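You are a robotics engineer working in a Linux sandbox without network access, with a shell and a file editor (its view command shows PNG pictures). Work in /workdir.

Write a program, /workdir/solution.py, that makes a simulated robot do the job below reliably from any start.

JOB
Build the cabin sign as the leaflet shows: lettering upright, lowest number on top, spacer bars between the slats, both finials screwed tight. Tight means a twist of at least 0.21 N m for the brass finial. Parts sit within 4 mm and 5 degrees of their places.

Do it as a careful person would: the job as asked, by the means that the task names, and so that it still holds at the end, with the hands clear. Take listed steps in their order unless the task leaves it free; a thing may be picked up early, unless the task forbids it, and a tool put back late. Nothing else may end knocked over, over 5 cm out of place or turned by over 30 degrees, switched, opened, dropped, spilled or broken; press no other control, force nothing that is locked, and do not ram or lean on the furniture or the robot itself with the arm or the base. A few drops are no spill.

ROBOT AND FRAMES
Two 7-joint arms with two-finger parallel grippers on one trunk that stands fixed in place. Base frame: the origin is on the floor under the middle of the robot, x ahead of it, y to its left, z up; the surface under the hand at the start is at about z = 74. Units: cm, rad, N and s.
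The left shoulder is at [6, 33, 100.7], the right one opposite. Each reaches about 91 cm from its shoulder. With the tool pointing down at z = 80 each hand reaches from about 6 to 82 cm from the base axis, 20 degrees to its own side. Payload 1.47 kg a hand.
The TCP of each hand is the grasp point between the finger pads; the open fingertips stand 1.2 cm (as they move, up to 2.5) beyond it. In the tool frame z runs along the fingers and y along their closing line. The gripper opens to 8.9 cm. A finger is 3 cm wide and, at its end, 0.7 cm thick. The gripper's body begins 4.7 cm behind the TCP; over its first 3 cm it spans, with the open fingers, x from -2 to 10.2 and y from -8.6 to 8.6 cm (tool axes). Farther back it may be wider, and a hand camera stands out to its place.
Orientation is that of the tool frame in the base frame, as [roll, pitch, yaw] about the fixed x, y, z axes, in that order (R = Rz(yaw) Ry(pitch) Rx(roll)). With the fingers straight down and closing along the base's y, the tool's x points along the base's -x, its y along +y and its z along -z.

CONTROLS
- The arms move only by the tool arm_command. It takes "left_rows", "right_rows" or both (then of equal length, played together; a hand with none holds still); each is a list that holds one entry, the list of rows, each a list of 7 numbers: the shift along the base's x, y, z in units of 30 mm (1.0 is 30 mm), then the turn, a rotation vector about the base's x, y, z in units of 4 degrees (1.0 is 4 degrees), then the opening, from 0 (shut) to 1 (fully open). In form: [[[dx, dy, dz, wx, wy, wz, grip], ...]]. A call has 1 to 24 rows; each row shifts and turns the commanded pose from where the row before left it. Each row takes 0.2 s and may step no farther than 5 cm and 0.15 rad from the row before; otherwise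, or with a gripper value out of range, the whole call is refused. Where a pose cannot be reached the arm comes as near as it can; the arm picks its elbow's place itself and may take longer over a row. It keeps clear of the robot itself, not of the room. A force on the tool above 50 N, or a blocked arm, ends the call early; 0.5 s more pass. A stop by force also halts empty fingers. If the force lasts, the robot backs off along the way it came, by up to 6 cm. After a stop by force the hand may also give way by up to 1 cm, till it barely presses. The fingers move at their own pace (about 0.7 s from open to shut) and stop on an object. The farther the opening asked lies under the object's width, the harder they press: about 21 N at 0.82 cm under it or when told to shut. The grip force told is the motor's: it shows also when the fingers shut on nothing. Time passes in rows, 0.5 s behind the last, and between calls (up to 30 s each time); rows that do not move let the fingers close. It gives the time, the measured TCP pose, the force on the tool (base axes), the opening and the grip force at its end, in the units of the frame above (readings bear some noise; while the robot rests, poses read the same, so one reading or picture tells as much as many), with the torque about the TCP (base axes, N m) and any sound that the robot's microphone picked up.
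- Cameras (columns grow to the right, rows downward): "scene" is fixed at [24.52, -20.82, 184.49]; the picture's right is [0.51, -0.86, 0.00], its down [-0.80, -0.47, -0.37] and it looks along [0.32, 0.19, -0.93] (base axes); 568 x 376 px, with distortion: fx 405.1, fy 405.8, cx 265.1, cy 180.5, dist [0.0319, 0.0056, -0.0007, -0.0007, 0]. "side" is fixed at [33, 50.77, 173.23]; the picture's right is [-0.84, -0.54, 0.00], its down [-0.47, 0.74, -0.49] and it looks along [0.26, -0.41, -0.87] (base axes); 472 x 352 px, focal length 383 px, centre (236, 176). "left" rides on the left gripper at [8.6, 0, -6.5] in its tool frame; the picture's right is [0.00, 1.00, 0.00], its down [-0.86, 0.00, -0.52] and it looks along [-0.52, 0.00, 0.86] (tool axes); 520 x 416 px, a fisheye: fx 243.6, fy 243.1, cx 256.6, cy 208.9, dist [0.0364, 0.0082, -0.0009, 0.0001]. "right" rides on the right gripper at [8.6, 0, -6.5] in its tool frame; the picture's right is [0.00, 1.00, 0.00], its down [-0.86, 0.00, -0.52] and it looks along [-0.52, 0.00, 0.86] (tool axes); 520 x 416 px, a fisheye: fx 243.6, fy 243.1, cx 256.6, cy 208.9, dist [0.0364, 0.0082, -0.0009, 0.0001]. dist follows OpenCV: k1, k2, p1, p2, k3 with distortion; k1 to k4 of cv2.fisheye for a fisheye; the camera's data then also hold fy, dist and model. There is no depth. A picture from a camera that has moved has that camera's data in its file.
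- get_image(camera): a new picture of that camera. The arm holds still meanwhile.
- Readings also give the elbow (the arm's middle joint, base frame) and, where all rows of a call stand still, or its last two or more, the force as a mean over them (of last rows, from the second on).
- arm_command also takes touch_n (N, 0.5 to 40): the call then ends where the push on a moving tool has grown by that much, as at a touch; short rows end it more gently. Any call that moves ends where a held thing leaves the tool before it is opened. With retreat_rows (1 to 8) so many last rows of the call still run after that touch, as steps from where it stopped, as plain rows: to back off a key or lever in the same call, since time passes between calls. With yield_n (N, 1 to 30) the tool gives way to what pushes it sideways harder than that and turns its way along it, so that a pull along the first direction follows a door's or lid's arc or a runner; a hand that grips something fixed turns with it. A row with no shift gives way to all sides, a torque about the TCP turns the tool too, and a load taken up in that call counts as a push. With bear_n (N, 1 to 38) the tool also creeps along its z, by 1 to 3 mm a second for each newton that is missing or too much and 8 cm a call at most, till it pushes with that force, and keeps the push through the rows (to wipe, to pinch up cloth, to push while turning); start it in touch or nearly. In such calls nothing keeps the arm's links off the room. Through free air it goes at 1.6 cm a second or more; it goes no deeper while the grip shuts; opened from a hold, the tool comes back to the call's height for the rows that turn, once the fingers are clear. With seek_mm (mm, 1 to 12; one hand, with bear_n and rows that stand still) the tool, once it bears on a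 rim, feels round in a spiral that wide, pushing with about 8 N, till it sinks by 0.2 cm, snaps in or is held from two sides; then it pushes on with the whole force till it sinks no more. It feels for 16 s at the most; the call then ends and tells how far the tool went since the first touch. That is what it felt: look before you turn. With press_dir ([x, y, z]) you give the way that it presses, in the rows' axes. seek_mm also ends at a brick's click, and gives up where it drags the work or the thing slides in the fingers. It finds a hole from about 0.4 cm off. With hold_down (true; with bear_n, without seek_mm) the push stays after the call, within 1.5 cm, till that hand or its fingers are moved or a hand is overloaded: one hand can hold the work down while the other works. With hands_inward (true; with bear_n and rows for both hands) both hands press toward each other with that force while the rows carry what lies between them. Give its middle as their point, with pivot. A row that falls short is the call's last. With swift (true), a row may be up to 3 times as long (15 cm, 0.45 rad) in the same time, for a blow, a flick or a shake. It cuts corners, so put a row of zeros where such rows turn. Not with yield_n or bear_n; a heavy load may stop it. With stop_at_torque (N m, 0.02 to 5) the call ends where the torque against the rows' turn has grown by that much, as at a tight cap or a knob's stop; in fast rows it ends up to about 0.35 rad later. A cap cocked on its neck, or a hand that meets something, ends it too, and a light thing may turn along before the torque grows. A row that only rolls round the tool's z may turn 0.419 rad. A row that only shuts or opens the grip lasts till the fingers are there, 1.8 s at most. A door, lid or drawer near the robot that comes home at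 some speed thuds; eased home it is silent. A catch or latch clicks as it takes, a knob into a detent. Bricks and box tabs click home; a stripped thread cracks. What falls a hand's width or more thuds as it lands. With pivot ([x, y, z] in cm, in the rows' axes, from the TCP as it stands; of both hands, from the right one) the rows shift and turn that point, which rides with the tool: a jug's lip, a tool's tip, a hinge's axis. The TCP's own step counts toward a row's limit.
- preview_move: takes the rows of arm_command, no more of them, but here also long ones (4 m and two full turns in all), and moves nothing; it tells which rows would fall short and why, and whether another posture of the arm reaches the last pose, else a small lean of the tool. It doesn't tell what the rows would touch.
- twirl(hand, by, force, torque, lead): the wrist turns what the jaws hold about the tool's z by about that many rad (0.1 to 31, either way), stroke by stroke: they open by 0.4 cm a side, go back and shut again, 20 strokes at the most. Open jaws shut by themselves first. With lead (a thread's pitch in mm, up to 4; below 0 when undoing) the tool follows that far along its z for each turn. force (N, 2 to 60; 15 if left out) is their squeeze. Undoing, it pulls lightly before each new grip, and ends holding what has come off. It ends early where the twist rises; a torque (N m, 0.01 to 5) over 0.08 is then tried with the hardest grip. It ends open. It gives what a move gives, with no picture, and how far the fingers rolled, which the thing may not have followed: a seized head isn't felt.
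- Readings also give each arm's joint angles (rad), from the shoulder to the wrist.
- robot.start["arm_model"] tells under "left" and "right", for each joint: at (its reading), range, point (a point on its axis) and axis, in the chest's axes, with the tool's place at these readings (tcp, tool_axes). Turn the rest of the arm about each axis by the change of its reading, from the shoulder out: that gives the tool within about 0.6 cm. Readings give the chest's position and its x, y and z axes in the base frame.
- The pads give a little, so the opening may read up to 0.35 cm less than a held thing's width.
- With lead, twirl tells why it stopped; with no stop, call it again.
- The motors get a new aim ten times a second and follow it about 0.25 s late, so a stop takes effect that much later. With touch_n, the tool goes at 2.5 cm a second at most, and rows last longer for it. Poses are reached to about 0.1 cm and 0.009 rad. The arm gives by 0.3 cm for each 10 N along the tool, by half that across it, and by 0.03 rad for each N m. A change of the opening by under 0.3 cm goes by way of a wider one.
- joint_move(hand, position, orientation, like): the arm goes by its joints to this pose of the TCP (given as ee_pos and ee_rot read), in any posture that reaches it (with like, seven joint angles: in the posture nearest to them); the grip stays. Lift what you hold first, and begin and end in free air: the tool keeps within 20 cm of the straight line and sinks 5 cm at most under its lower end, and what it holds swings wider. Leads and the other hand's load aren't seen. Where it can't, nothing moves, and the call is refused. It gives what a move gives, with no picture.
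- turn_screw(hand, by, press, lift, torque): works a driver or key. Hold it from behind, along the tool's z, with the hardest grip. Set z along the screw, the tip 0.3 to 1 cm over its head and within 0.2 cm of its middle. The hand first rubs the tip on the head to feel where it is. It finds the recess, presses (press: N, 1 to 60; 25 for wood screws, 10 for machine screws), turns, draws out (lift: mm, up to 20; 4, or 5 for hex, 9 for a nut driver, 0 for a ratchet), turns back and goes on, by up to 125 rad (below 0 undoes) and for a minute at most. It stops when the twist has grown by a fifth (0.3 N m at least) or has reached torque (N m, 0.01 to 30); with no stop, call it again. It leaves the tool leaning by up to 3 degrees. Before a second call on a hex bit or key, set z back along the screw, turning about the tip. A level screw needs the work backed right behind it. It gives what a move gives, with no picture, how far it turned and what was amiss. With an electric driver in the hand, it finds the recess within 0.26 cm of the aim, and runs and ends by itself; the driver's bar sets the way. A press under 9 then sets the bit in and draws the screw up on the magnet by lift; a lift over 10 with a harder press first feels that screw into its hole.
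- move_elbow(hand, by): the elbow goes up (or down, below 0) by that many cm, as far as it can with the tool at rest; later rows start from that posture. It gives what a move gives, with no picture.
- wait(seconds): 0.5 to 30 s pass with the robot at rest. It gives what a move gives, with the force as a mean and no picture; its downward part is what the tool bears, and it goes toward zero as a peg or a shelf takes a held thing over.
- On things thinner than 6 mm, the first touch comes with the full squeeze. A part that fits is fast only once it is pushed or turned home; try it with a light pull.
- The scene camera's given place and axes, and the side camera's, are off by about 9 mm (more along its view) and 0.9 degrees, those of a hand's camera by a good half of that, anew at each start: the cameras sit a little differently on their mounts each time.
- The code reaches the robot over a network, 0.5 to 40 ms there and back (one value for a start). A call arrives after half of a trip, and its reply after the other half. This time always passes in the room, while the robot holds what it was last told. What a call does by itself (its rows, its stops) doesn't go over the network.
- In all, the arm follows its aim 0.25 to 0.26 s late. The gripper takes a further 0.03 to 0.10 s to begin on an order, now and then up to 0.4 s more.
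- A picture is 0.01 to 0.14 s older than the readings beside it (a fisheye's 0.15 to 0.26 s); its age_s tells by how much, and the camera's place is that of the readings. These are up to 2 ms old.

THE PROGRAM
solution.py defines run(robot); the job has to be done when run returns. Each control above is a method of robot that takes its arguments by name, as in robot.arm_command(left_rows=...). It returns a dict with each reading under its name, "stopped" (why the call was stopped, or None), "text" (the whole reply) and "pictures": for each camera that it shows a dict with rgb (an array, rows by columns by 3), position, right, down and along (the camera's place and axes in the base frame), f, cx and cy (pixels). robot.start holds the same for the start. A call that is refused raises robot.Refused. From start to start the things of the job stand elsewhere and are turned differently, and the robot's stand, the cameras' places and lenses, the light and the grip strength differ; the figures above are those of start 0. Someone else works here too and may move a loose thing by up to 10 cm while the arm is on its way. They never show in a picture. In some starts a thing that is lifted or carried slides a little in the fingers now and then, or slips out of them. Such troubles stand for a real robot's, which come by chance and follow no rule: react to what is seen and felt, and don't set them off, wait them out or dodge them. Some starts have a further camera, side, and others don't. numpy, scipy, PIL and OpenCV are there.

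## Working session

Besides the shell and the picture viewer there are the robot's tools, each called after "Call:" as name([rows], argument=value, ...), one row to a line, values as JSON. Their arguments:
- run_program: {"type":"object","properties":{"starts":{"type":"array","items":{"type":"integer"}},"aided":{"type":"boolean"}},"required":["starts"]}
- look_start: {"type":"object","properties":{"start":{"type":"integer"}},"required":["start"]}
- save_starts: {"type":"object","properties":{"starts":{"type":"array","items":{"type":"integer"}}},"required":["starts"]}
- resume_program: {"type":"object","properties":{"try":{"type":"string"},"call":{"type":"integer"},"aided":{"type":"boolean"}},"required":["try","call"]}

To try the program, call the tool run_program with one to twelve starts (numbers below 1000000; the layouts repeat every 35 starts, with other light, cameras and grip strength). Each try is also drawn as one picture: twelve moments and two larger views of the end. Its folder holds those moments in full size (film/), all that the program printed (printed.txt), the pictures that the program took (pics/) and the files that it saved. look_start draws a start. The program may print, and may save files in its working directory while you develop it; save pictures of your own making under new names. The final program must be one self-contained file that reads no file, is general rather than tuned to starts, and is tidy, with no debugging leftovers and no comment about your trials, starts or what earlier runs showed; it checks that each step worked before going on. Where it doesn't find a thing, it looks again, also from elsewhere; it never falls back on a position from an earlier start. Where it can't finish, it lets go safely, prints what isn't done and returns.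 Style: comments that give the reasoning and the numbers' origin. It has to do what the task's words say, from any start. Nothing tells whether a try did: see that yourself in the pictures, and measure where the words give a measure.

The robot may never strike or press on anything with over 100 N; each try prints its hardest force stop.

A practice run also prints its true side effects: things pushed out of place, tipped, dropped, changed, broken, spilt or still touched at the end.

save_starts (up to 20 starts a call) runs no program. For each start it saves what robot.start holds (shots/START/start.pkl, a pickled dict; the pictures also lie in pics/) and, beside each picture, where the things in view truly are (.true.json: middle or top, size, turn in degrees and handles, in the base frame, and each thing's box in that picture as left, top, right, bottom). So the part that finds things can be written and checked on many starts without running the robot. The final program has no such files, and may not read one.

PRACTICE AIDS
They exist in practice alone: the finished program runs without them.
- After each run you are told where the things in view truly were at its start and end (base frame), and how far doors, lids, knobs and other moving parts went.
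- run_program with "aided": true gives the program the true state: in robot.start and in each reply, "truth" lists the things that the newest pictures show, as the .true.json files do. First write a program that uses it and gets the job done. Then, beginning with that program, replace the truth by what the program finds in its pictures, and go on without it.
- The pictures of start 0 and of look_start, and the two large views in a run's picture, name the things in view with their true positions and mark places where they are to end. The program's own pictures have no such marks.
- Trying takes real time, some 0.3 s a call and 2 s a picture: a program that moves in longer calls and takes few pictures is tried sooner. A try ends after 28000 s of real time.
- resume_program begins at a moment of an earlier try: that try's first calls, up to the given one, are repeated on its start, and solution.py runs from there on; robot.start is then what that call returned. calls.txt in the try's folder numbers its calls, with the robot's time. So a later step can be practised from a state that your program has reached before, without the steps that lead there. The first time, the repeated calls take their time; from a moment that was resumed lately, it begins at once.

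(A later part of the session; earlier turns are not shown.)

View /workdir/tmp/a.png

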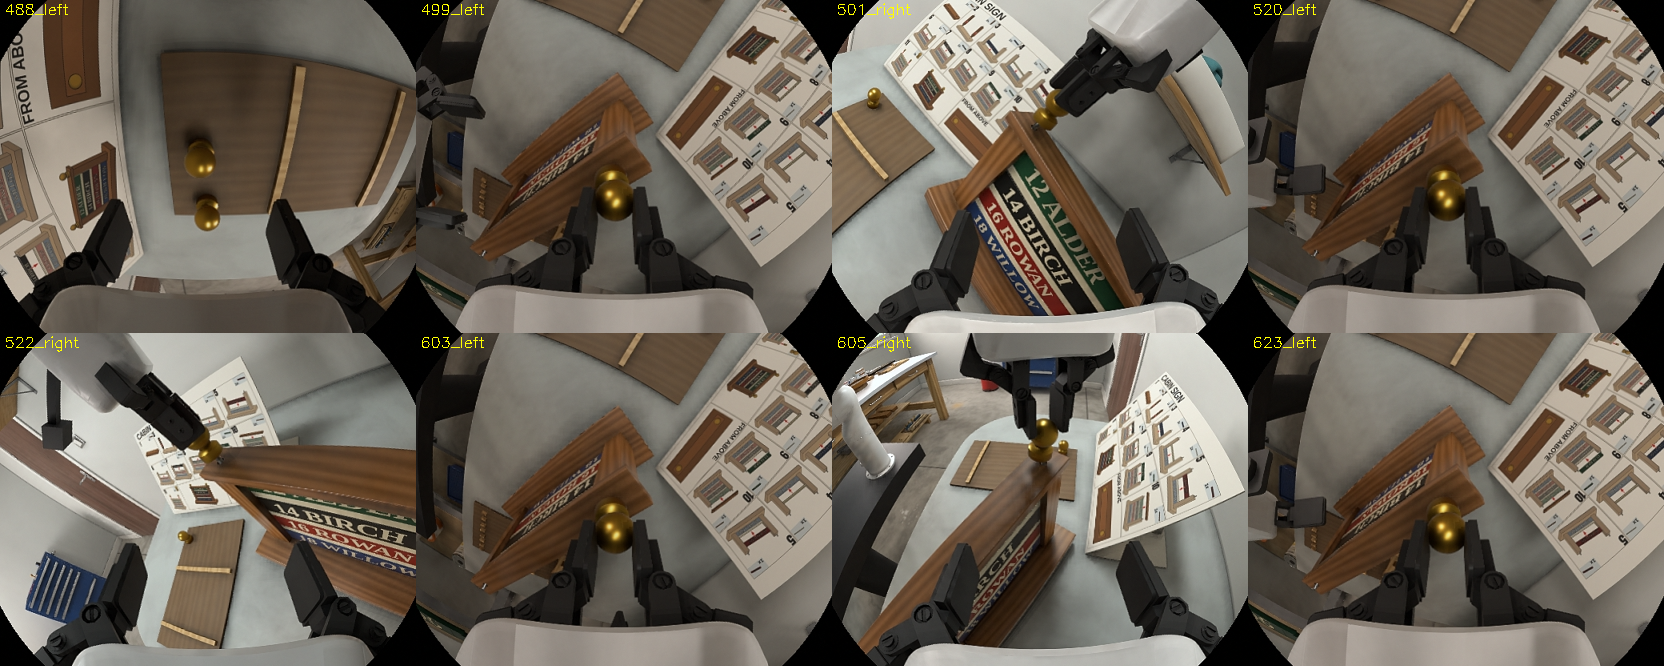

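```bash
cd /workdir && ls src && wc -l src/* && cat src/k_hands.py
```

```text
a_geom.py
b_kin.py
c_shapes.py
d_arm.py
e_cell.py
f_view.py
g_fit.py
h_find.py
i_look.py
j_grasp.py
k_hands.py
l_site.py
m_sign.py
    95 src/a_geom.py
    78 src/b_kin.py
   255 src/c_shapes.py
   231 src/d_arm.py
   191 src/e_cell.py
   159 src/f_view.py
   154 src/g_fit.py
   394 src/h_find.py
   218 src/i_look.py
   151 src/j_grasp.py
   372 src/k_hands.py
   155 src/l_site.py
   370 src/m_sign.py
  2823 total


# --------------------------------------------------------------------------------------
# Picking up, handing over and setting down.
# --------------------------------------------------------------------------------------
STAND_OFF = 7.0  # a hand comes straight in from this far, and has its last look from there
HANDOVER_COST = 2.5  # as against the costs of holds, which stay under 2 while they are sound


def strayed(planned, wanted):
    """Whether a pose is too far from the one that was checked for room to go there unchecked."""
    shift, turn = apart(planned, wanted)
    return shift > 1.5 or turn > 0.1


def on_table(thing, T):
    """The pose T, lowered until the thing rests on the table."""
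    return shifted(T, (TABLE_Z - thing.skin(T)[:, 2].min()) * Z)


class Hands(Lookout):
    handled = None  # the thing that was last reached for

    @staticmethod
    def strokes(arm, near, far):
        """Postures at both ends of straight moves, and which moves the arm can make at ease."""
        good = near[:, 2, 2] < 0.5
        q = np.zeros((2, len(near), 7))
        if good.any():
            q[0, good], first = arm.chain.solve(near[good])
            q[1, good], second = arm.chain.solve(far[good], q[0, good])
            good[good] = first & second
        # A large change in a joint means that the stroke passes close by a singular posture.
        good &= (arm.chain.room(q).min(0) > 0.1) & (np.abs(q[0] - q[1]).max(1) < 1.1)
        return q.transpose(1, 0, 2), good & (q[:, :, 3].min(0) > 0.62)

    def endings(self, arm, thing, tools, widths, places):
        """The ways to set a thing down with these holds: (cost, hold's index, place, postures)."""
        obstacles, found = self.obstacles([thing]), {}
        for place in places:
            near = place.T @ tools
            keep = np.flatnonzero(near[:, 2, 2] < (-0.999 if place.screwed else -0.3))
            postures, good = self.strokes(arm, near[keep], pose(place.hover * Z) @ near[keep])
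            if place.screwed:  # upright, and with nearly a whole turn of the wrist ahead
                good &= arm.chain.turn_ahead(postures[:, 0]) > 5.35
            for k, q in zip(keep[good], postures[good]):
                cost = place.cost + 0.15 / arm.chain.room(q).min() + 0.5 * (1 + near[k, 2, 2])
                if cost < found.get(k, [np.inf])[0] - 0.02:
                    if arm.clearance(np.linspace(*q, 4), obstacles, widths[k] + 1.2).min() > 0.1:
                        found[k] = cost, k, place, q
        return list(found.values())

    def ending(self, thing, places):
        """How the hand that holds a thing can set it down as it is: (place, postures), or None."""
        ways = self.endings(thing.holder, thing, inv(thing.local)[None], [thing.holder.gap], places)
        return ways[0][2:] if ways else None

    def prospects(self, thing, places):
        """For each arm and hold, the cost of getting the thing to one of the places from there,
        with up to two handovers."""
        holds = holds_of(thing.kind)
        costs = {arm: np.full(len(holds.T), np.inf) for arm in self.arms}
        for arm in self.arms:
            for cost, k, _, _ in self.endings(arm, thing, holds.T, holds.width, places):
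                costs[arm][k] = cost + holds.cost[k]
        if thing.kind != "finial":
            together = np.array([holds.beside(T) for T in holds.T])
            for arm in self.arms * 2:
                onward = np.where(together, costs[arm.other], np.inf).min(1)
                costs[arm] = np.minimum(costs[arm], onward + holds.cost + HANDOVER_COST)
        return costs

    def reaches(self, thing, costs):
        """The holds of a thing that the arms reach, the cheapest first: (cost, arm, hold's index,
        tool pose, slant, postures). A bar that lies too far out to be gripped squarely is gripped
        at a slant, askew or tipped about its length; the closing fingers turn it to them."""
        holds, found, slants = holds_of(thing.kind), [], [0 * Z]
        along = thing.T[:3, :3] @ thing.shape.long_axis
        if abs(along[2]) < 0.3 and thing.kind != "finial":
            slants += [side * DEG * slant for side in (1, -1)
                       for slant in (12 * Z, 25 * Z, 38 * Z, 7 * along, 13 * along, 19 * along)]
        for arm, slant in itertools.product(self.arms, slants):
            near = thing.T @ holds.T
            pads = near[:, :3, 3] + 1.2 * near[:, :3, 2]
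            near[:, :3, :3] = rot(slant) @ near[:, :3, :3]
            near[:, :3, 3] = pads - 1.2 * near[:, :3, 2]
            # A tipped hand stays higher for its lower finger, at the cost of the other's bite.
            higher = (holds.width / 2 + 1.5) * abs(slant @ along)
            near[:, 2, 3] += higher
            keep = np.flatnonzero(np.isfinite(costs[arm]) & (near[:, 2, 2] < -0.4)
                                  & (higher < 0.4 * holds.bite))
            postures, good = self.strokes(arm, near[keep], pose(STAND_OFF * Z) @ near[keep])
            for k, q in zip(keep[good], postures[good]):
                cost = costs[arm][k] + 14 * norm(slant) + higher[k] + 0.15 / arm.chain.room(q).min()
                cost += 2 * thing.missed * RANDOM.random()  # or a bad hold is tried for ever
                found.append((cost + 0.5 * near[k, 2, 2], arm, k, near[k], norm(slant), q))
        return sorted(found, key=operator.itemgetter(0))

    def beginning(self, thing, costs):
        """The cheapest way to take hold of a thing: arm, tool pose in the thing's frame, width,
        opening and postures. Where room is short, the fingers open less or stay higher."""
        holds, obstacles, best = holds_of(thing.kind), self.obstacles([thing]), (np.inf,)
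        for cost, arm, k, tool, slant, (low, high) in self.reaches(thing, costs):
            turned = thing.skin(tool @ inv(holds.T[k])) + 0.5 * Z
            if cost > best[0] or (slant and obstacles.distance(turned).min() < 0):
                continue
            across = (holds.width[k] + 2 * FINGER_HALF_WIDTH * np.sin(slant)) / np.cos(slant)
            rises = np.r_[holds.bite[k] * np.array([0, 0.18, 0.36]), STAND_OFF / 2, STAND_OFF]
            postures = low + rises[:, None] / STAND_OFF * (high - low)
            for play, narrow in ((1.8, 0), (1.2, 0.4), (0.7, 1.5)):
                gap = min(across + play, FULL_GAP)
                room = arm.clearance(postures, obstacles, gap)
                for n, shallow in enumerate((0, 0.8, 2.5 + 20 * slant)):
                    total = cost + narrow + shallow
                    if total < best[0] and room[n:].min() > 0.12:
                        hold = inv(thing.T) @ shifted(tool, rises[n] * Z)
                        best = total, arm, hold, holds.width[k], gap, postures[[n, -1]]
        return best[1:]

    @staticmethod
    def grip(arm, thing, hold, width):
        """Feels its way onto a thing, shuts the fingers and checks what is between them."""
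        goal, start = thing.T @ hold, arm.aim
        arm.line(goal, pace=0.5, touch_n=TOUCH)
        if apart(arm.tool, goal)[0] < 0.4:
            gap = arm.gap
            arm.fingers(0)
            if -0.5 < arm.gap - width < 0.25:  # the pads give by up to 0.35 cm
                return
            arm.fingers(gap)
        arm.line(start)
        thing.missed += 1
        raise Trouble(f"the {arm.side} hand did not get hold of the {thing}")

    def pick(self, thing, arm, hold, width, gap, postures):
        before = thing.T
        self.travel(arm, shifted(before @ hold, STAND_OFF * Z), postures[1], postures)
        if arm.clearance(arm.q, self.obstacles(), FULL_GAP)[0] > 0.5:
            arm.fingers(FULL_GAP)
        # Someone may have moved it while the arm was on its way.
        there = track(thing, [self.look(arm)], self.things)
        shift, turn = apart(thing.T, before)
        if not there or shift > 1 or (turn > 0.15 and thing.kind != "finial"):
            raise Trouble(f"the {thing} is not where it was")
        arm.fingers(gap)
        arm.correct(shifted(thing.T @ hold, STAND_OFF * Z))
        self.grip(arm, thing, hold, width)
        thing.pass_to(arm)
        square_up(thing)
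        self.lift(arm, STAND_OFF)

    def lift(self, arm, rise):
        """Takes a load straight up, and all the way out if it is within the sign."""
        points, (T, half) = arm.held.skin(), self.sign_box(POST_WIDTH / 2)
        if Boxes([(T, half)]).distance(points).min() < 0:
            top = T[2, 3] + (-1 if arm.held.kind == "post" else 1) * half[2]
            rise = max(rise, top + 2 - points[:, 2].min())
        if arm.line(shifted(arm.aim, rise * Z), pace=0.8, touch_n=SNAG):
            raise Trouble(f"the {arm.held} is caught on something")
        arm.feel_hold()

    def meeting(self, thing, costs):
        """Where two hands can both hold a thing: the taker's hold, the thing's pose, and the
        postures of giver and taker."""
        giver, holds = thing.holder, holds_of(thing.kind)
        taker, given, obstacles = giver.other, inv(thing.local), self.obstacles()
        poses = np.tile(np.eye(4), (1500, 1, 1))
        poses[:, :3, :3] = Rotation.random(len(poses), random_state=0).as_matrix()
        # Well over the table, low, and away from the sign, in case the thing slips.
        poses[:, :3, 3] = RANDOM.uniform((self.front + 12, -18, TABLE_Z + 14),
                                         (68, 18, TABLE_Z + 38), (len(poses), 3))
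        sign = Boxes([self.sign_box(POST_WIDTH / 2)])
        crowding = np.maximum(18 - sign.distance(poses[:, :3, 3]), 0)
        fitting = np.flatnonzero(holds.beside(given) & np.isfinite(costs[taker]))
        for k in sorted(fitting, key=costs[taker].item)[:12]:
            (giving, one), (taking, other) = (
                self.strokes(arm, poses @ T, poses @ T @ pose(-STAND_OFF * Z))
                for arm, T in ((giver, given), (taker, holds.T[k])))
            ease = np.minimum(giver.chain.room(giving), taker.chain.room(taking)).min(1)
            # Arms whose wrists have changed sides can hardly get past each other afterwards.
            spread = poses[:, 1, :3] @ (carry(given, -25 * Z) - carry(holds.T[k], -25 * Z))
            crossing = np.maximum(22 - spread * np.sign(giver.chain.shoulder[1]), 0)
            cost = (0.5 / np.maximum(ease, 0.01) + 0.1 * (poses[:, 2, 3] + crowding + crossing)
                    + 0.2 * norm(giving[:, 0] - giver.q)
                    + 2 * (Chain.cramped(giving) | Chain.cramped(taking)).any(1))
            for n in sorted(np.flatnonzero(one & other), key=cost.item)[:80]:
                if (giver.clearance(giving[n, 0], obstacles, FULL_GAP, giver.load())[0] > 2.5
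                        and giver.clearance(giving[n, 1], obstacles, FULL_GAP)[0] > 2
                        and taker.clearance(taking[n], obstacles, FULL_GAP).min() > 2):
                    partner = Boxes(giver.boxes(giving[n, 0], giver.gap + 1.8))
                    if taker.clearance(taking[n], partner, holds.width[k] + 1.8).min() > 0.5:
                        return k, poses[n], giving[n], taking[n]
        raise NoWay(f"the hands cannot pass the {thing} to each other")

    def hand_over(self, thing, costs):
        giver, holds = thing.holder, holds_of(thing.kind)
        taker = giver.other
        k, T, giving, taking = self.meeting(thing, costs)
        self.travel(giver, T @ inv(thing.local), giving[0], giving)
        self.travel(taker, T @ holds.T[k] @ pose(-STAND_OFF * Z), taking[1])
        taker.fingers(FULL_GAP)
        before = thing.local
        self.check_hold(thing, [self.look(giver), self.look(taker)])
        shift, turn = apart(before, thing.local)
        if shift > 1 or turn > 0.15:
            return  # it is held differently than was thought, so another meeting is needed
        taker.fingers(holds.width[k] + 1.8)
        taker.correct(thing.T @ holds.T[k] @ pose(-STAND_OFF * Z))
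        self.grip(taker, thing, holds.T[k], holds.width[k])
        thing.pass_to(taker)
        square_up(thing)
        giver.fingers(giver.gap + 1.8)
        giver.glide(giver.aim @ pose(-STAND_OFF * Z), pace=1.5)

    def check_hold(self, thing, views):
        """Measures how a thing sits in the fingers. It may have swung round between the pads."""
        thing.holder.feel_hold()
        square_up(thing)
        before = thing.local
        for swung in np.array([0, 12, -12, 25, -25, 40, -40, 55, -55, 70, -70]) * DEG:
            thing.local = pose(1.2 * Z, rot(swung * Y)) @ pose(-1.2 * Z) @ before
            if track(thing, views, self.things):
                return orient(thing, views, self.things)
        thing.local = before
        raise Trouble(f"the {thing} is not in the hand as it was")

    def let_go(self, thing, rise):
        arm = thing.holder
        thing.pass_to(None)
        arm.fingers(arm.gap + 1.2)
        self.draw_off(arm, rise)

    def draw_off(self, arm, rise):
        """Takes an empty hand upward, backward, or as much of both as leaves the most room."""
        back = -STAND_OFF * arm.aim[:3, 2]
        ways = rise * Z, back, back + 3 * Z, back / 2 + rise * Z
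        goals = [shifted(arm.aim, way) for way in ways]
        postures, good = arm.chain.solve(goals, arm.q)
        room = np.array([arm.clearance(np.linspace(arm.q, q, 7)[1:], self.obstacles(), arm.gap)
                         for q in postures])
        merit = np.minimum(room[:, -1], 2) + 10 * np.minimum(room, 0.2).sum(1) + 100 * good
        arm.glide(goals[merit.argmax()], pace=1.5)

    def set_down(self, thing, place, postures):
        """Lowers a thing until the table bears it."""
        arm = thing.holder
        self.travel(arm, place.tool(thing, place.hover), postures[1], postures)
        with contextlib.suppress(Trouble):  # what cannot be seen is set down by feel alone
            self.check_hold(thing, [self.look(arm)])
        if strayed(arm.tool, place.tool(thing, place.hover)):
            return
        arm.correct(place.tool(thing, place.hover))
        if not arm.line(place.tool(thing, 0.5), pace=0.5, touch_n=TOUCH):
            arm.line(place.tool(thing, -0.4), pace=0.1, touch_n=TOUCH)
        arm.feel_hold()
        self.let_go(thing, place.hover)
        thing.local, thing.level = place.T, True
        thing.laid_at.append(place.T[:3, 3])
        if not track(thing, [self.look(arm)], self.things):
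            self.seek(thing)

    def free_spots(self, thing, keep_off=()):
        """Spots on the bare table with room for a thing and the fingers, those near the thing
        and the robot first: their cost, and a pose with x along the room."""
        width, length = np.sort(thing.shape.half)[1:]
        # The table's front left corner is rounded off, and the rack stands to its right.
        low, high = self.middle + (TABLE_FRONT + 4, -54, 0), self.middle + (TABLE_BACK, 42, 0)
        spots = RANDOM.uniform(low, high, (8000, 3)) + (TABLE_Z + 0.4) * Z
        ways = unit(RANDOM.normal(size=spots.shape) * [1, 1, 0])
        lines = spots[:, None] + np.linspace(-length, length, 9)[:, None] * ways[:, None]
        boxes = [box for other in self.besides(thing) for box in other.boxes()]
        room = Boxes([*boxes, self.room[-1], *keep_off]).distance(lines.reshape(-1, 3))
        room = room.reshape(-1, 9).min(1) - width
        reach = np.array([norm((spots - arm.chain.shoulder)[:, :2]) for arm in self.arms])
        inside = ((lines > low) & (lines < high))[..., :2].all((1, 2))
        good = inside & (room > 2) & (reach.min(0) < 76)
        cost = (norm(spots - thing.T[:3, 3]) / 40 + np.maximum(reach - 60, 0).sum(0) / 8
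                + 6 / np.clip(room, 1, 12) + np.maximum(self.front + 12 - spots[:, 0], 0) / 8)
        for earlier in thing.laid_at:  # if it has to be moved again, that spot was no good
            cost += 2 * (norm(spots - earlier) < 6)
        while good.any():
            k = np.where(good, cost, np.inf).argmin()
            good &= (norm(spots - spots[k]) > 5) | ((np.abs(ways @ ways[k]) < 0.85) & (length > 5))
            yield cost[k], pose(spots[k], axes(Z, ways[k]))

    def free_places(self, thing, keep_off=()):
        """All the ways in which a thing can rest on the eight best free spots."""
        rolls = [rot(k * 90 * DEG * X) for k in range(4)]
        stances = {"post": [roll @ rot(90 * DEG * Y) for roll in rolls], "rail": rolls[::2],
                   "finial": [np.eye(3), rot(-86 * DEG * Y)]}.get(thing.kind, rolls)
        places = []
        for cost, spot in itertools.islice(self.free_spots(thing, keep_off), 8):
            for yaw, stance in itertools.product((0, np.pi), stances):
                T = on_table(thing, spot @ pose(turn=rot(yaw * Z) @ stance))
                # A finial that cannot be stood up at once is laid with its ball towards the robot.
                lying = (thing.kind == "finial") * (5 * (1 - T[2, 2]) + T[0, 2])
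                places.append(Place(T, cost + lying))
        return places

    def relay_places(self, finial, joints):
        """A finial is too small to go from hand to hand, so it is stood where the hand that
        reaches its stud can take it."""
        costs, places = self.prospects(finial, joints), []
        for cost, spot in self.free_spots(finial):
            if len(places) < 12 and self.beginning(Thing("finial", on_table(finial, spot)), costs):
                places.append(Place(on_table(finial, spot), cost - 5))
        return places

    def put_aside(self, thing, keep_off=(), bound_for=()):
        relays = self.relay_places(thing, bound_for) if bound_for and thing.kind == "finial" else []
        self.bring(thing, relays + self.free_places(thing, keep_off), self.set_down)
        print(f"the {thing} has been moved to a free spot")

    def drag(self, thing):
        """Draws a level bar away from what it lies against, with the shut fingertips on its top."""
        points, obstacles = thing.skin(), self.obstacles([thing])
        walls = Boxes([(T, half) for other in self.besides(thing) for T, half in other.boxes()
                       if T[2, 3] + np.abs(T[2, :3]) @ half > points[:, 2].min() + 0.3]
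                      + self.room[-1:])
        across = unit(np.cross(Z, thing.T[:3, :3] @ thing.shape.long_axis))
        pull = max((length * across for length in (1, -1, 1.7, -1.7, 2.5, -2.5)),
                   key=lambda pull: walls.distance(points + pull).min())
        if (not thing.level or thing.T[0, 3] + pull[0] < self.front + 3
                or walls.distance(points + pull).min() < walls.distance(points).min() + 0.3):
            raise NoWay(f"there is no room to draw the {thing} out")
        # The fingers' edge stays 0.4 cm inside the bar's.
        way, width = unit(pull), np.ptp(points @ across)
        spot = np.r_[thing.T[:2, 3], points[:, 2].max() + TIP]
        spot += max(FINGER_HALF_WIDTH + 0.4 - width / 2, 0) * way
        for arm, side in itertools.product(self.arms, (1, -1)):
            near = np.array([pose(spot + move, axes(-Z, side * way)) for move in (0, pull)])
            postures, good = self.strokes(arm, near, pose(STAND_OFF * Z) @ near)
            if good.all() and arm.clearance(postures.reshape(-1, 7), obstacles, 0).min() > 0.1:
                self.handled = thing
                arm.fingers(0)
                self.travel(arm, shifted(near[0], STAND_OFF * Z), postures[0, 1], postures[:, 0])
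                arm.line(shifted(near[0], -0.3 * Z), pace=0.3, touch_n=TOUCH)
                if apart(arm.tool, near[0])[0] < 0.4:
                    arm.line(arm.aim, rest=3, bear_n=5)
                    arm.line(shifted(arm.aim, pull), pace=0.25, bear_n=5)
                print("   dragged", arm.tool[:3, 3] - near[1, :3, 3], arm.force)
                arm.correct(shifted(arm.tool, STAND_OFF * Z))
                thing.local, thing.sure = shifted(thing.T, pull), False
                return print(f"the {thing} has been drawn out")
        raise NoWay(f"no hand can draw the {thing} out")

    def bring(self, thing, places, finish):
        """Gets a thing into a hand that can take it to one of the places, and calls finish."""
        self.handled, blocked = thing, collections.Counter()
        for _ in range(8):
            way = thing.holder and self.ending(thing, places)
            if way:
                finish(thing, *way)
                if not thing.holder:
                    return
                continue
            if not thing.holder and not thing.sure:
                self.study(thing)
            costs = self.prospects(thing, places)
            if thing.holder:
                self.hand_over(thing, costs)
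                continue
            self.trim_leaflet(thing)
            plan = self.beginning(thing, {arm: costs[arm] + 5 * blocked[arm] for arm in self.arms})
            if not plan or blocked[plan[0]] > 1:
                raise NoWay(f"no hand can take the {thing} to its place")
            try:
                self.pick(thing, *plan)
            except NoWay:  # the other hand, or another hold, may have a way there
                blocked[plan[0]] += 1
                thing.missed += 1
        raise NoWay(f"the {thing} does not come into a hand the right way")
```

```bash
cd /workdir && cat src/m_sign.py
```

```text
# --------------------------------------------------------------------------------------
# Building the sign.
# --------------------------------------------------------------------------------------
# The leaflet's order. The highest number goes in first, so that the lowest ends on top.
BOTTOM_UP = sorted(SLATS, key=SLATS.get, reverse=True)
STACK = [kind for slat in BOTTOM_UP for kind in ("spacer", slat)][1:]
ORDER = ["post", "post", *STACK, "rail", "finial", "finial"]
# The joints take a part from 0.1 to 0.15 cm off, and the pictures may be off by a little more.
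# So after two misses the aim is varied in steps of that size, along and across the pads.
DITHERS = 0.16 * np.array([(0, 0), (0, 0), (-1, 0), (1, 0), (0, 1), (0, -1), (0, 0), (-1, 1),
                           (1, -1), (-1, -1), (1, 1), (-2, 0), (2, 0), (0, 0)])
PITCH = 1.0  # mm: the studs are M6
TIGHT = 0.24  # N m: the 0.21 asked for, and the noise of the reading
TWIST = 0.33  # N m: what the finials are tightened to; the pads slip on the ball at 0.3 to 0.4


class Builder(Site):
    def mortises(self):
        return [Joint([self.plinth], (end * SPAN, 0, PLINTH[2] / 2),
                      pose(POST_HEIGHT / 2 * Z, axes(Z, -end * X)), TENON_LENGTH)
                for end in (-1, 1)]

    def joints(self, kind):
        """The places in the sign that the next part of this kind may take."""
        posts, top = self.named("post", built=True), POST_HEIGHT / 2
        if kind == "post":
            joints = self.mortises()
        elif kind == "finial":
            sunk = STUD_LENGTH - RAIL[2]
            seats = [pose((BALL_HEIGHT - sunk) * Z, rot(k * 30 * DEG * Z)) for k in range(12)]
            tips = [pose(carry(mortise.T, (top + STUD_LENGTH) * Z)) for mortise in self.mortises()]
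            joints = [Joint([Thing("stud", tip, level=True)], np.zeros(3), seat, sunk, screwed=True)
                      for tip in tips for seat in seats]
        else:
            half = SHAPES[kind].half[2]
            if kind == "rail":
                mouth, entry = (top + STUD_LENGTH) * Z, STUD_LENGTH
            else:
                stack = sum(2 * part.shape.half[2] for part in self.things
                            if part.built and part.kind in (*SLATS, "spacer"))
                mouth, entry = ((POST_WIDTH - GROOVE_DEPTH) / 2, 0, top), POST_HEIGHT - stack
            # Slats are lettered on both faces, and the other bars have no right way up.
            rolls = {"spacer": (0, 90, 180, 270), "rail": (0, 180)}.get(kind, [0])
            seats = [pose((half - entry) * Z, rot(yaw * Z) @ rot(roll * DEG * X))
                     for yaw in (0, np.pi) for roll in rolls]
            joints = [Joint(posts, mouth, seat, entry) for seat in seats]
        return [joint for joint in joints
                if all(apart(joint.T, part.T)[0] > 1 for part in self.named(kind, built=True))]

    def watch(self, thing, joint, postures):
        """Gives the other hand's camera a view of the joint, out of the working arm's way. It
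        looks along the closing line: a part can only slide across that, and the working
        hand's own camera is poor at telling that direction. It also faces a post's groove,
        to make sure of that, and keeps off directions that were no help, as in a glare."""
        arm, bar = thing.holder, len(joint.mates) > 1
        postures = list(np.linspace(*postures, 4))
        if joint.screwed:
            postures += [np.r_[postures[0][:6], roll] for roll in np.arange(-3, 3, 0.4)]

        def wish(out):
            return (5 * np.abs(out[:, 2] - (0.7 if bar else 0.5))
                    - (5 if joint.screwed else 2.5) * np.minimum(np.abs(out @ arm.tool[:3, 1]), 0.8)
                    - 4 * (thing.kind == "post") * np.minimum(out @ thing.T[:3, 0], 0.5)
                    + 3 * sum(out @ tried > 0.93 for tried in thing.watched_from))

        spots = np.vstack([joint.mouths + rise * Z for rise in (-1, 0.5, 2)])
        try:
            self.aim_camera(arm.other, spots, 26 if bar else 21, wish,
                            [box for q in postures for box in arm.boxes(q)])
            thing.watched_from.append(unit((arm.other.tool @ MOUNT)[:3, 3] - spots.mean(0)))
        except NoWay:
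            self.park(arm.other)

    def see_mates(self, joint, views):
        for mate in self.named("rail") if joint.screwed else joint.mates:
            if mate.kind == "post":  # start from its mortise, so that errors don't add up
                mate.local = min((mortise.T for mortise in self.mortises()),
                                 key=functools.partial(apart, mate.T))
            if not track(mate, views, self.things):
                raise Trouble(f"the {mate} is not where it was")
            if joint.screwed:  # a stud is too small to be tracked on its own
                spot_stud(*joint.mates, mate, views)
                fit(joint.mates, views, self.things, (4, 2.5))

    def measure(self, thing, joint):
        """Measures a part in the hand and its mates in the same pictures."""
        views, depth = [self.look(arm) for arm in self.arms], foot_depth(thing)
        self.check_hold(thing, views)
        self.see_mates(joint, views)
        fit([thing, *joint.mates], views, self.things, (3, 2, 1.5), nudge=True)
        if joint.screwed:
            straighten(thing, depth)
        print("   off", *joint.misses(thing), "turn", rotvec((inv(joint.T) @ thing.T)[:3, :3]) / DEG, "hold", thing.local[:3, 3], "mouths", *joint.mouths[:, :2])

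    def fit_in(self, thing, joint, postures):
        """Takes a part in the hand to its joint, feels it in, and leaves it seated."""
        arm, planned = thing.holder, joint.tool(thing, 0)

        def line_up(height, aside=0):
            if strayed(planned, joint.tool(thing, 0)):
                raise Trouble(f"the {thing} has shifted in the fingers")
            arm.correct(shifted(joint.tool(thing, height), aside))

        self.travel(arm, joint.tool(thing, joint.hover), postures[1], postures)
        self.watch(thing, joint, postures)
        self.measure(thing, joint)
        if strayed(planned, joint.tool(thing, 0)):
            return
        planned = joint.tool(thing, 0)
        line_up(joint.hover)
        for attempt, (along, across) in enumerate(DITHERS):
            line_up(joint.entry + (2.4 if joint.screwed else 0.6))  # lower, a foot hides the stud
            if attempt % 5 == 3:
                self.watch(thing, joint, postures)
            self.measure(thing, joint)
            aside = along * np.cross(Z, arm.aim[:3, 1]) + across * arm.aim[:3, 1]
            line_up(joint.entry + 0.3, aside)
            print("   at 0.3", *joint.misses(thing))
            weight = arm.weigh() if joint.screwed else None
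            arm.line(shifted(arm.aim, -1.0 * Z), pace=0.1, touch_n=TOUCH)
            print("   entered", *joint.misses(thing), arm.force)
            if joint.screwed:
                height = joint.misses(thing)[0, 2]
                if height > -0.22:  # it sinks by 0.45 cm where it meets the stud's middle
                    straighten(thing, foot_depth(thing) + height)
                elif self.start_thread(thing, weight):
                    return self.tighten(arm, thing)
            else:
                self.measure(thing, joint)  # a bar that is caught by one end tips in the fingers
                if joint.misses(thing)[:, 2].max() < -0.35:
                    return self.seat(thing, joint)
            print(f"the {thing} did not go in; trying again")
            self.ease_out(thing, joint)
        raise Trouble(f"the {thing} does not go into its place")

    @staticmethod
    def ease_out(thing, joint):
        arm, rise = thing.holder, 0.5 - joint.misses(thing)[:, 2].min()
        arm.line(shifted(arm.aim, max(rise, 0.3) * Z), pace=0.3, touch_n=SNAG)

    def seat(self, thing, joint):
        """Lowers a part that has entered until it is borne, lets go, and sees how it sits."""
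        arm = thing.holder
        for _ in range(5):
            if (thing.T[2, 3] < joint.T[2, 3] + 0.8
                    or not arm.line(joint.tool(thing, 0.4), pace=0.5, touch_n=TOUCH)):
                arm.line(joint.tool(thing, -0.25), pace=0.15, touch_n=TOUCH)
            arm.feel_hold()
            print("   seat", arm.force, thing.T[:3, 3] - joint.T[:3, 3])
            if thing.T[2, 3] < joint.T[2, 3] + 0.3:
                break
            self.measure(thing, joint)  # it rubs on the way, or has slid in the fingers
            goal = joint.tool(thing, thing.T[2, 3] - joint.T[2, 3] + 0.2)
            if not strayed(arm.tool, goal):
                arm.correct(goal)
        else:
            raise Trouble(f"the {thing} sticks on its way down")
        self.let_go(thing, joint.hover)
        self.confirm(thing, joint)
        if thing.kind == "rail":  # plumb is reckoned from the plinth, which may have crept
            print("   plinth was", self.plinth.T[:3, 3], self.plinth.T[:2, 0] * 100)
            self.seek(self.plinth)
            print("   plinth is", self.plinth.T[:3, 3], self.plinth.T[:2, 0] * 100)

    def confirm(self, thing, joint, views=()):
        """Looks whether a part that has been let go sits in its place, the right way round."""
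        thing.local, thing.level, thing.built = joint.T, False, True
        views = views or [self.look(arm) for arm in self.arms]
        if not joint.screwed:
            self.see_mates(joint, views)
        there = track(thing, views, self.things)
        if there and not orient(thing, views, self.things) and thing.kind == "post":
            views += self.circle(thing.corners, CLOSE, 1, facing=joint.T[:3, 0])
            there = orient(thing, views, self.things)
        thing.built = thing.sure = there and joint.seats(thing)
        print("   built", thing.built, thing.T[:3, 3] - joint.T[:3, 3], rotvec((inv(joint.T) @ thing.T)[:3, :3]) / DEG)
        if not thing.built:
            raise Trouble(f"the {thing} is not seen to sit in its place")
        thing.local, thing.level = joint.T, True

    @staticmethod
    def start_thread(finial, weight):
        """Turns a finial that sits on its stud as far as the wrist goes, with a light push.
        The thread has taken if a short lift then raises the post too, which weighs over 1 N.
        Until then the fingers must not open."""
        def roll_to(ahead, **options):
            foot = carry(finial.T, -BALL_HEIGHT * Z) - arm.tool[:3, 3]
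            angle = arm.chain.turn_ahead(arm.q) - ahead
            return arm.roll(angle, 0.3, pivot=foot.tolist(), **options)

        def holds_fast():
            arm.line(shifted(arm.aim, 0.4 * Z), pace=0.1)
            taken = arm.weigh() > weight + 0.8
            print("   pull", weight, arm.force)
            arm.line(shifted(arm.aim, -0.3 * Z), pace=0.1)
            return taken

        arm = finial.holder
        start = arm.chain.turn_ahead(arm.q)
        arm.line(arm.aim, rest=2, bear_n=4)
        cocked = roll_to(0.3, bear_n=4, stop_at_torque=0.15)
        if not cocked and holds_fast():
            return True
        print("   no thread", cocked)
        roll_to(start, bear_n=1.5)
        return holds_fast()

    def tighten(self, arm, finial):
        """Runs a started finial down until it is tight, with its post held plumb: the mortise
        lets the post's top lean by 0.7 cm, and the finial would clamp it like that."""
        joint = min(self.joints("finial"), key=lambda joint: apart(joint.T, finial.T))
        height, down = joint.T[2, 3] + 1.0, axes(-Z, arm.tool[:3, 0])
        # The finial is taken anew by its middle, so that the wrist turns about the stud.
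        finial.pass_to(None)
        arm.fingers(2 * BALL_RADIUS + 1.6)
        arm.correct(pose((*finial.T[:2, 3], height), down))
        arm.fingers(0)
        arm.line(pose((*joint.T[:2, 3], height), down), pace=0.1, touch_n=2 * TOUCH)
        print("   plumb", finial.T[:3, 3] - joint.T[:3, 3], arm.tool[:3, 3] - joint.T[:3, 3], arm.force)
        for _ in range(6):  # a call gives two and a half turns, and the thread takes about six
            reply = arm.call("twirl", hand=arm.side, by=31, torque=TWIST, lead=PITCH)
            print("   twirl", reply["stopped"], reply.get("fingers rolled"), reply.get("heard"), arm.tool[:3, 3] - joint.T[:3, 3])
            if reply["stopped"]:
                break
        arm.aim, arm.grip = arm.tool.copy(), arm.gap / FULL_GAP
        arm.fingers(2 * BALL_RADIUS + 1.6)
        self.draw_off(arm, 4.0)
        # A weak grip slips before the twist asked for, and the reply then tells at how much.
        reason = str(reply["stopped"])
        slipped = re.search(r"at about ([\d.]+) N m", reason)
        twist = float(slipped[1]) if slipped else TWIST * ("torque asked" in reason)
        if twist < TIGHT:
            raise Trouble("the finial is not tight yet")
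        print(f"the finial is tightened to {twist} N m")
        self.confirm(finial, joint)

    def retighten(self, finial, joint):
        """Goes back to a finial that was left on its stud without being tight."""
        holds = holds_of("finial")
        for arm in self.arms:
            for _, k, _, postures in self.endings(arm, finial, holds.T, holds.width, [joint]):
                above = shifted(joint.T @ holds.T[k], joint.hover * Z)
                self.travel(arm, above, postures[1], postures)
                return self.tighten(arm, finial)
        raise Trouble("no hand can get at the finial on its stud")

    def lying_on(self, thing):
        """The loose parts that would be lifted along with a thing."""
        above = np.vstack([thing.skin(step=0.6) + rise * Z for rise in (1, 2.5, 4, 6)])
        return [part for part in self.loose if part.T[2, 3] > thing.T[2, 3]
                and Boxes(part.boxes()).distance(above).min() < -0.4]

    def mount(self, kind):
        """Fits one part of this kind, or else makes room for that."""
        parts = sorted(self.named(kind, built=False), key=lambda part:
                       (not part.holder, len(self.lying_on(part)), norm(part.T[:2, 3])))
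        for part, joint in itertools.product(parts, self.joints(kind)):
            if joint.screwed and not part.holder and apart(part.T, joint.T)[0] < 1.5:
                return self.retighten(part, joint)
        site = Boxes([self.sign_box(POST_WIDTH)])
        in_way = [arm.held for arm in self.arms if arm.held] or self.lying_on(parts[0]) or [
            part for part in self.loose if site.distance(part.skin()).min() < 0]
        if in_way and in_way[0].kind != kind:
            return self.put_aside(in_way[0])
        if not self.named("post", built=True):  # only an empty plinth can be towed
            if not in_way:
                self.prepare_site()
            elif in_way[0].holder and self.next_pull(CLEARING_COST) is not None:
                return self.put_aside(in_way[0])
        joints = self.joints(kind)
        for part in in_way[:1] or parts:
            try:
                return self.bring(part, joints, self.fit_in)
            except NoWay as reason:
                print(reason)
                if part.holder:
                    return self.put_aside(part, bound_for=joints)
        # It lies too awkwardly or is hemmed in: move it, or failing that a neighbour.
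        reach = Boxes(parts[0].boxes())
        near = [part for part in self.loose if reach.distance(part.skin()).min() < 5]
        for part in sorted(near, key=lambda part: reach.distance(part.skin()).mean()):
            with contextlib.suppress(NoWay):
                return self.put_aside(part, bound_for=joints * (part.kind == kind))
            if part.holder:
                raise Trouble(f"the {part} cannot be set down")
        self.handled, parts[0].sure = parts[0], False
        parts[0].missed += 1
        self.drag(parts[0])

    def recover(self):
        """Gets both hands clear and finds out anew where the thing last handled is."""
        for arm in self.arms:
            arm.call("wait", seconds=1.0)  # what has fallen comes to rest
            arm.aim = arm.tool.copy()
            if arm.held and arm.gap < 0.5:
                arm.held.sure = False
                arm.held.pass_to(None)
            if arm.held:
                self.lift(arm, 0.5)
            elif arm.clearance(arm.q, self.obstacles(), arm.gap)[0] < 1.5:
                self.draw_off(arm, STAND_OFF)
        thing = self.handled if self.handled in self.loose else self.plinth
        views = self.seek(thing)
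        # It may have dropped into its place, or have been there all along.
        if thing.kind == self.to_do()[0] != "finial":
            found, level = thing.T, thing.level
            for joint in self.joints(thing.kind):
                shift, turn = apart(found, joint.T)
                if shift < 1 and turn < 0.5:
                    with contextlib.suppress(Trouble):
                        return self.confirm(thing, joint, views)
            thing.local, thing.level = found, level

    def to_do(self):
        """The kinds of the parts that are still to be fitted, in their order."""
        kinds = list(ORDER)
        for part in self.things:
            if part.built:
                kinds.remove(part.kind)
        return kinds

    def build(self):
        setbacks, upset = collections.Counter(), False
        while self.to_do():
            setbacks[len(self.to_do())] += 1
            if max(setbacks.values()) > 24:
                raise Trouble("the same step has been tried again and again")
            try:
                if self.unseen:
                    self.survey()
                elif upset:
                    self.recover()
                else:
                    CHECKPOINT(self, self.to_do()[0])
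                    self.mount(self.to_do()[0])
                upset = False
            except (Trouble, ValueError) as trouble:  # useless pictures can make a fit singular
                print(trouble)
                setbacks[len(self.to_do())] += 6 * isinstance(trouble, Lost)
                upset = True

    def clear_away(self):
        """Leaves both hands empty and clear of the work."""
        for arm in self.arms:
            with contextlib.suppress(Trouble):
                if arm.held:
                    self.put_aside(arm.held)
        for arm in self.arms:
            with contextlib.suppress(Trouble):
                if arm.held:  # with no way to a free spot, it is lowered onto what is below
                    drop = arm.held.skin()[:, 2].min() - TABLE_Z
                    arm.line(shifted(arm.aim, -drop * Z), pace=0.5, touch_n=TOUCH)
                    self.let_go(arm.held, STAND_OFF)
        for arm in self.arms * 2:  # one arm may have to make way for the other
            with contextlib.suppress(Trouble):
                self.park(arm)


def run(robot):
    builder = Builder(robot)
    RESTORE(builder)
    try:
        builder.build()
        print("the sign is built")
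    except Trouble as trouble:
        missing = ", ".join(str(Thing(kind, None)) for kind in builder.to_do())
        print(f"giving up, since {trouble}; not fitted: {missing}")
    builder.clear_away()
```

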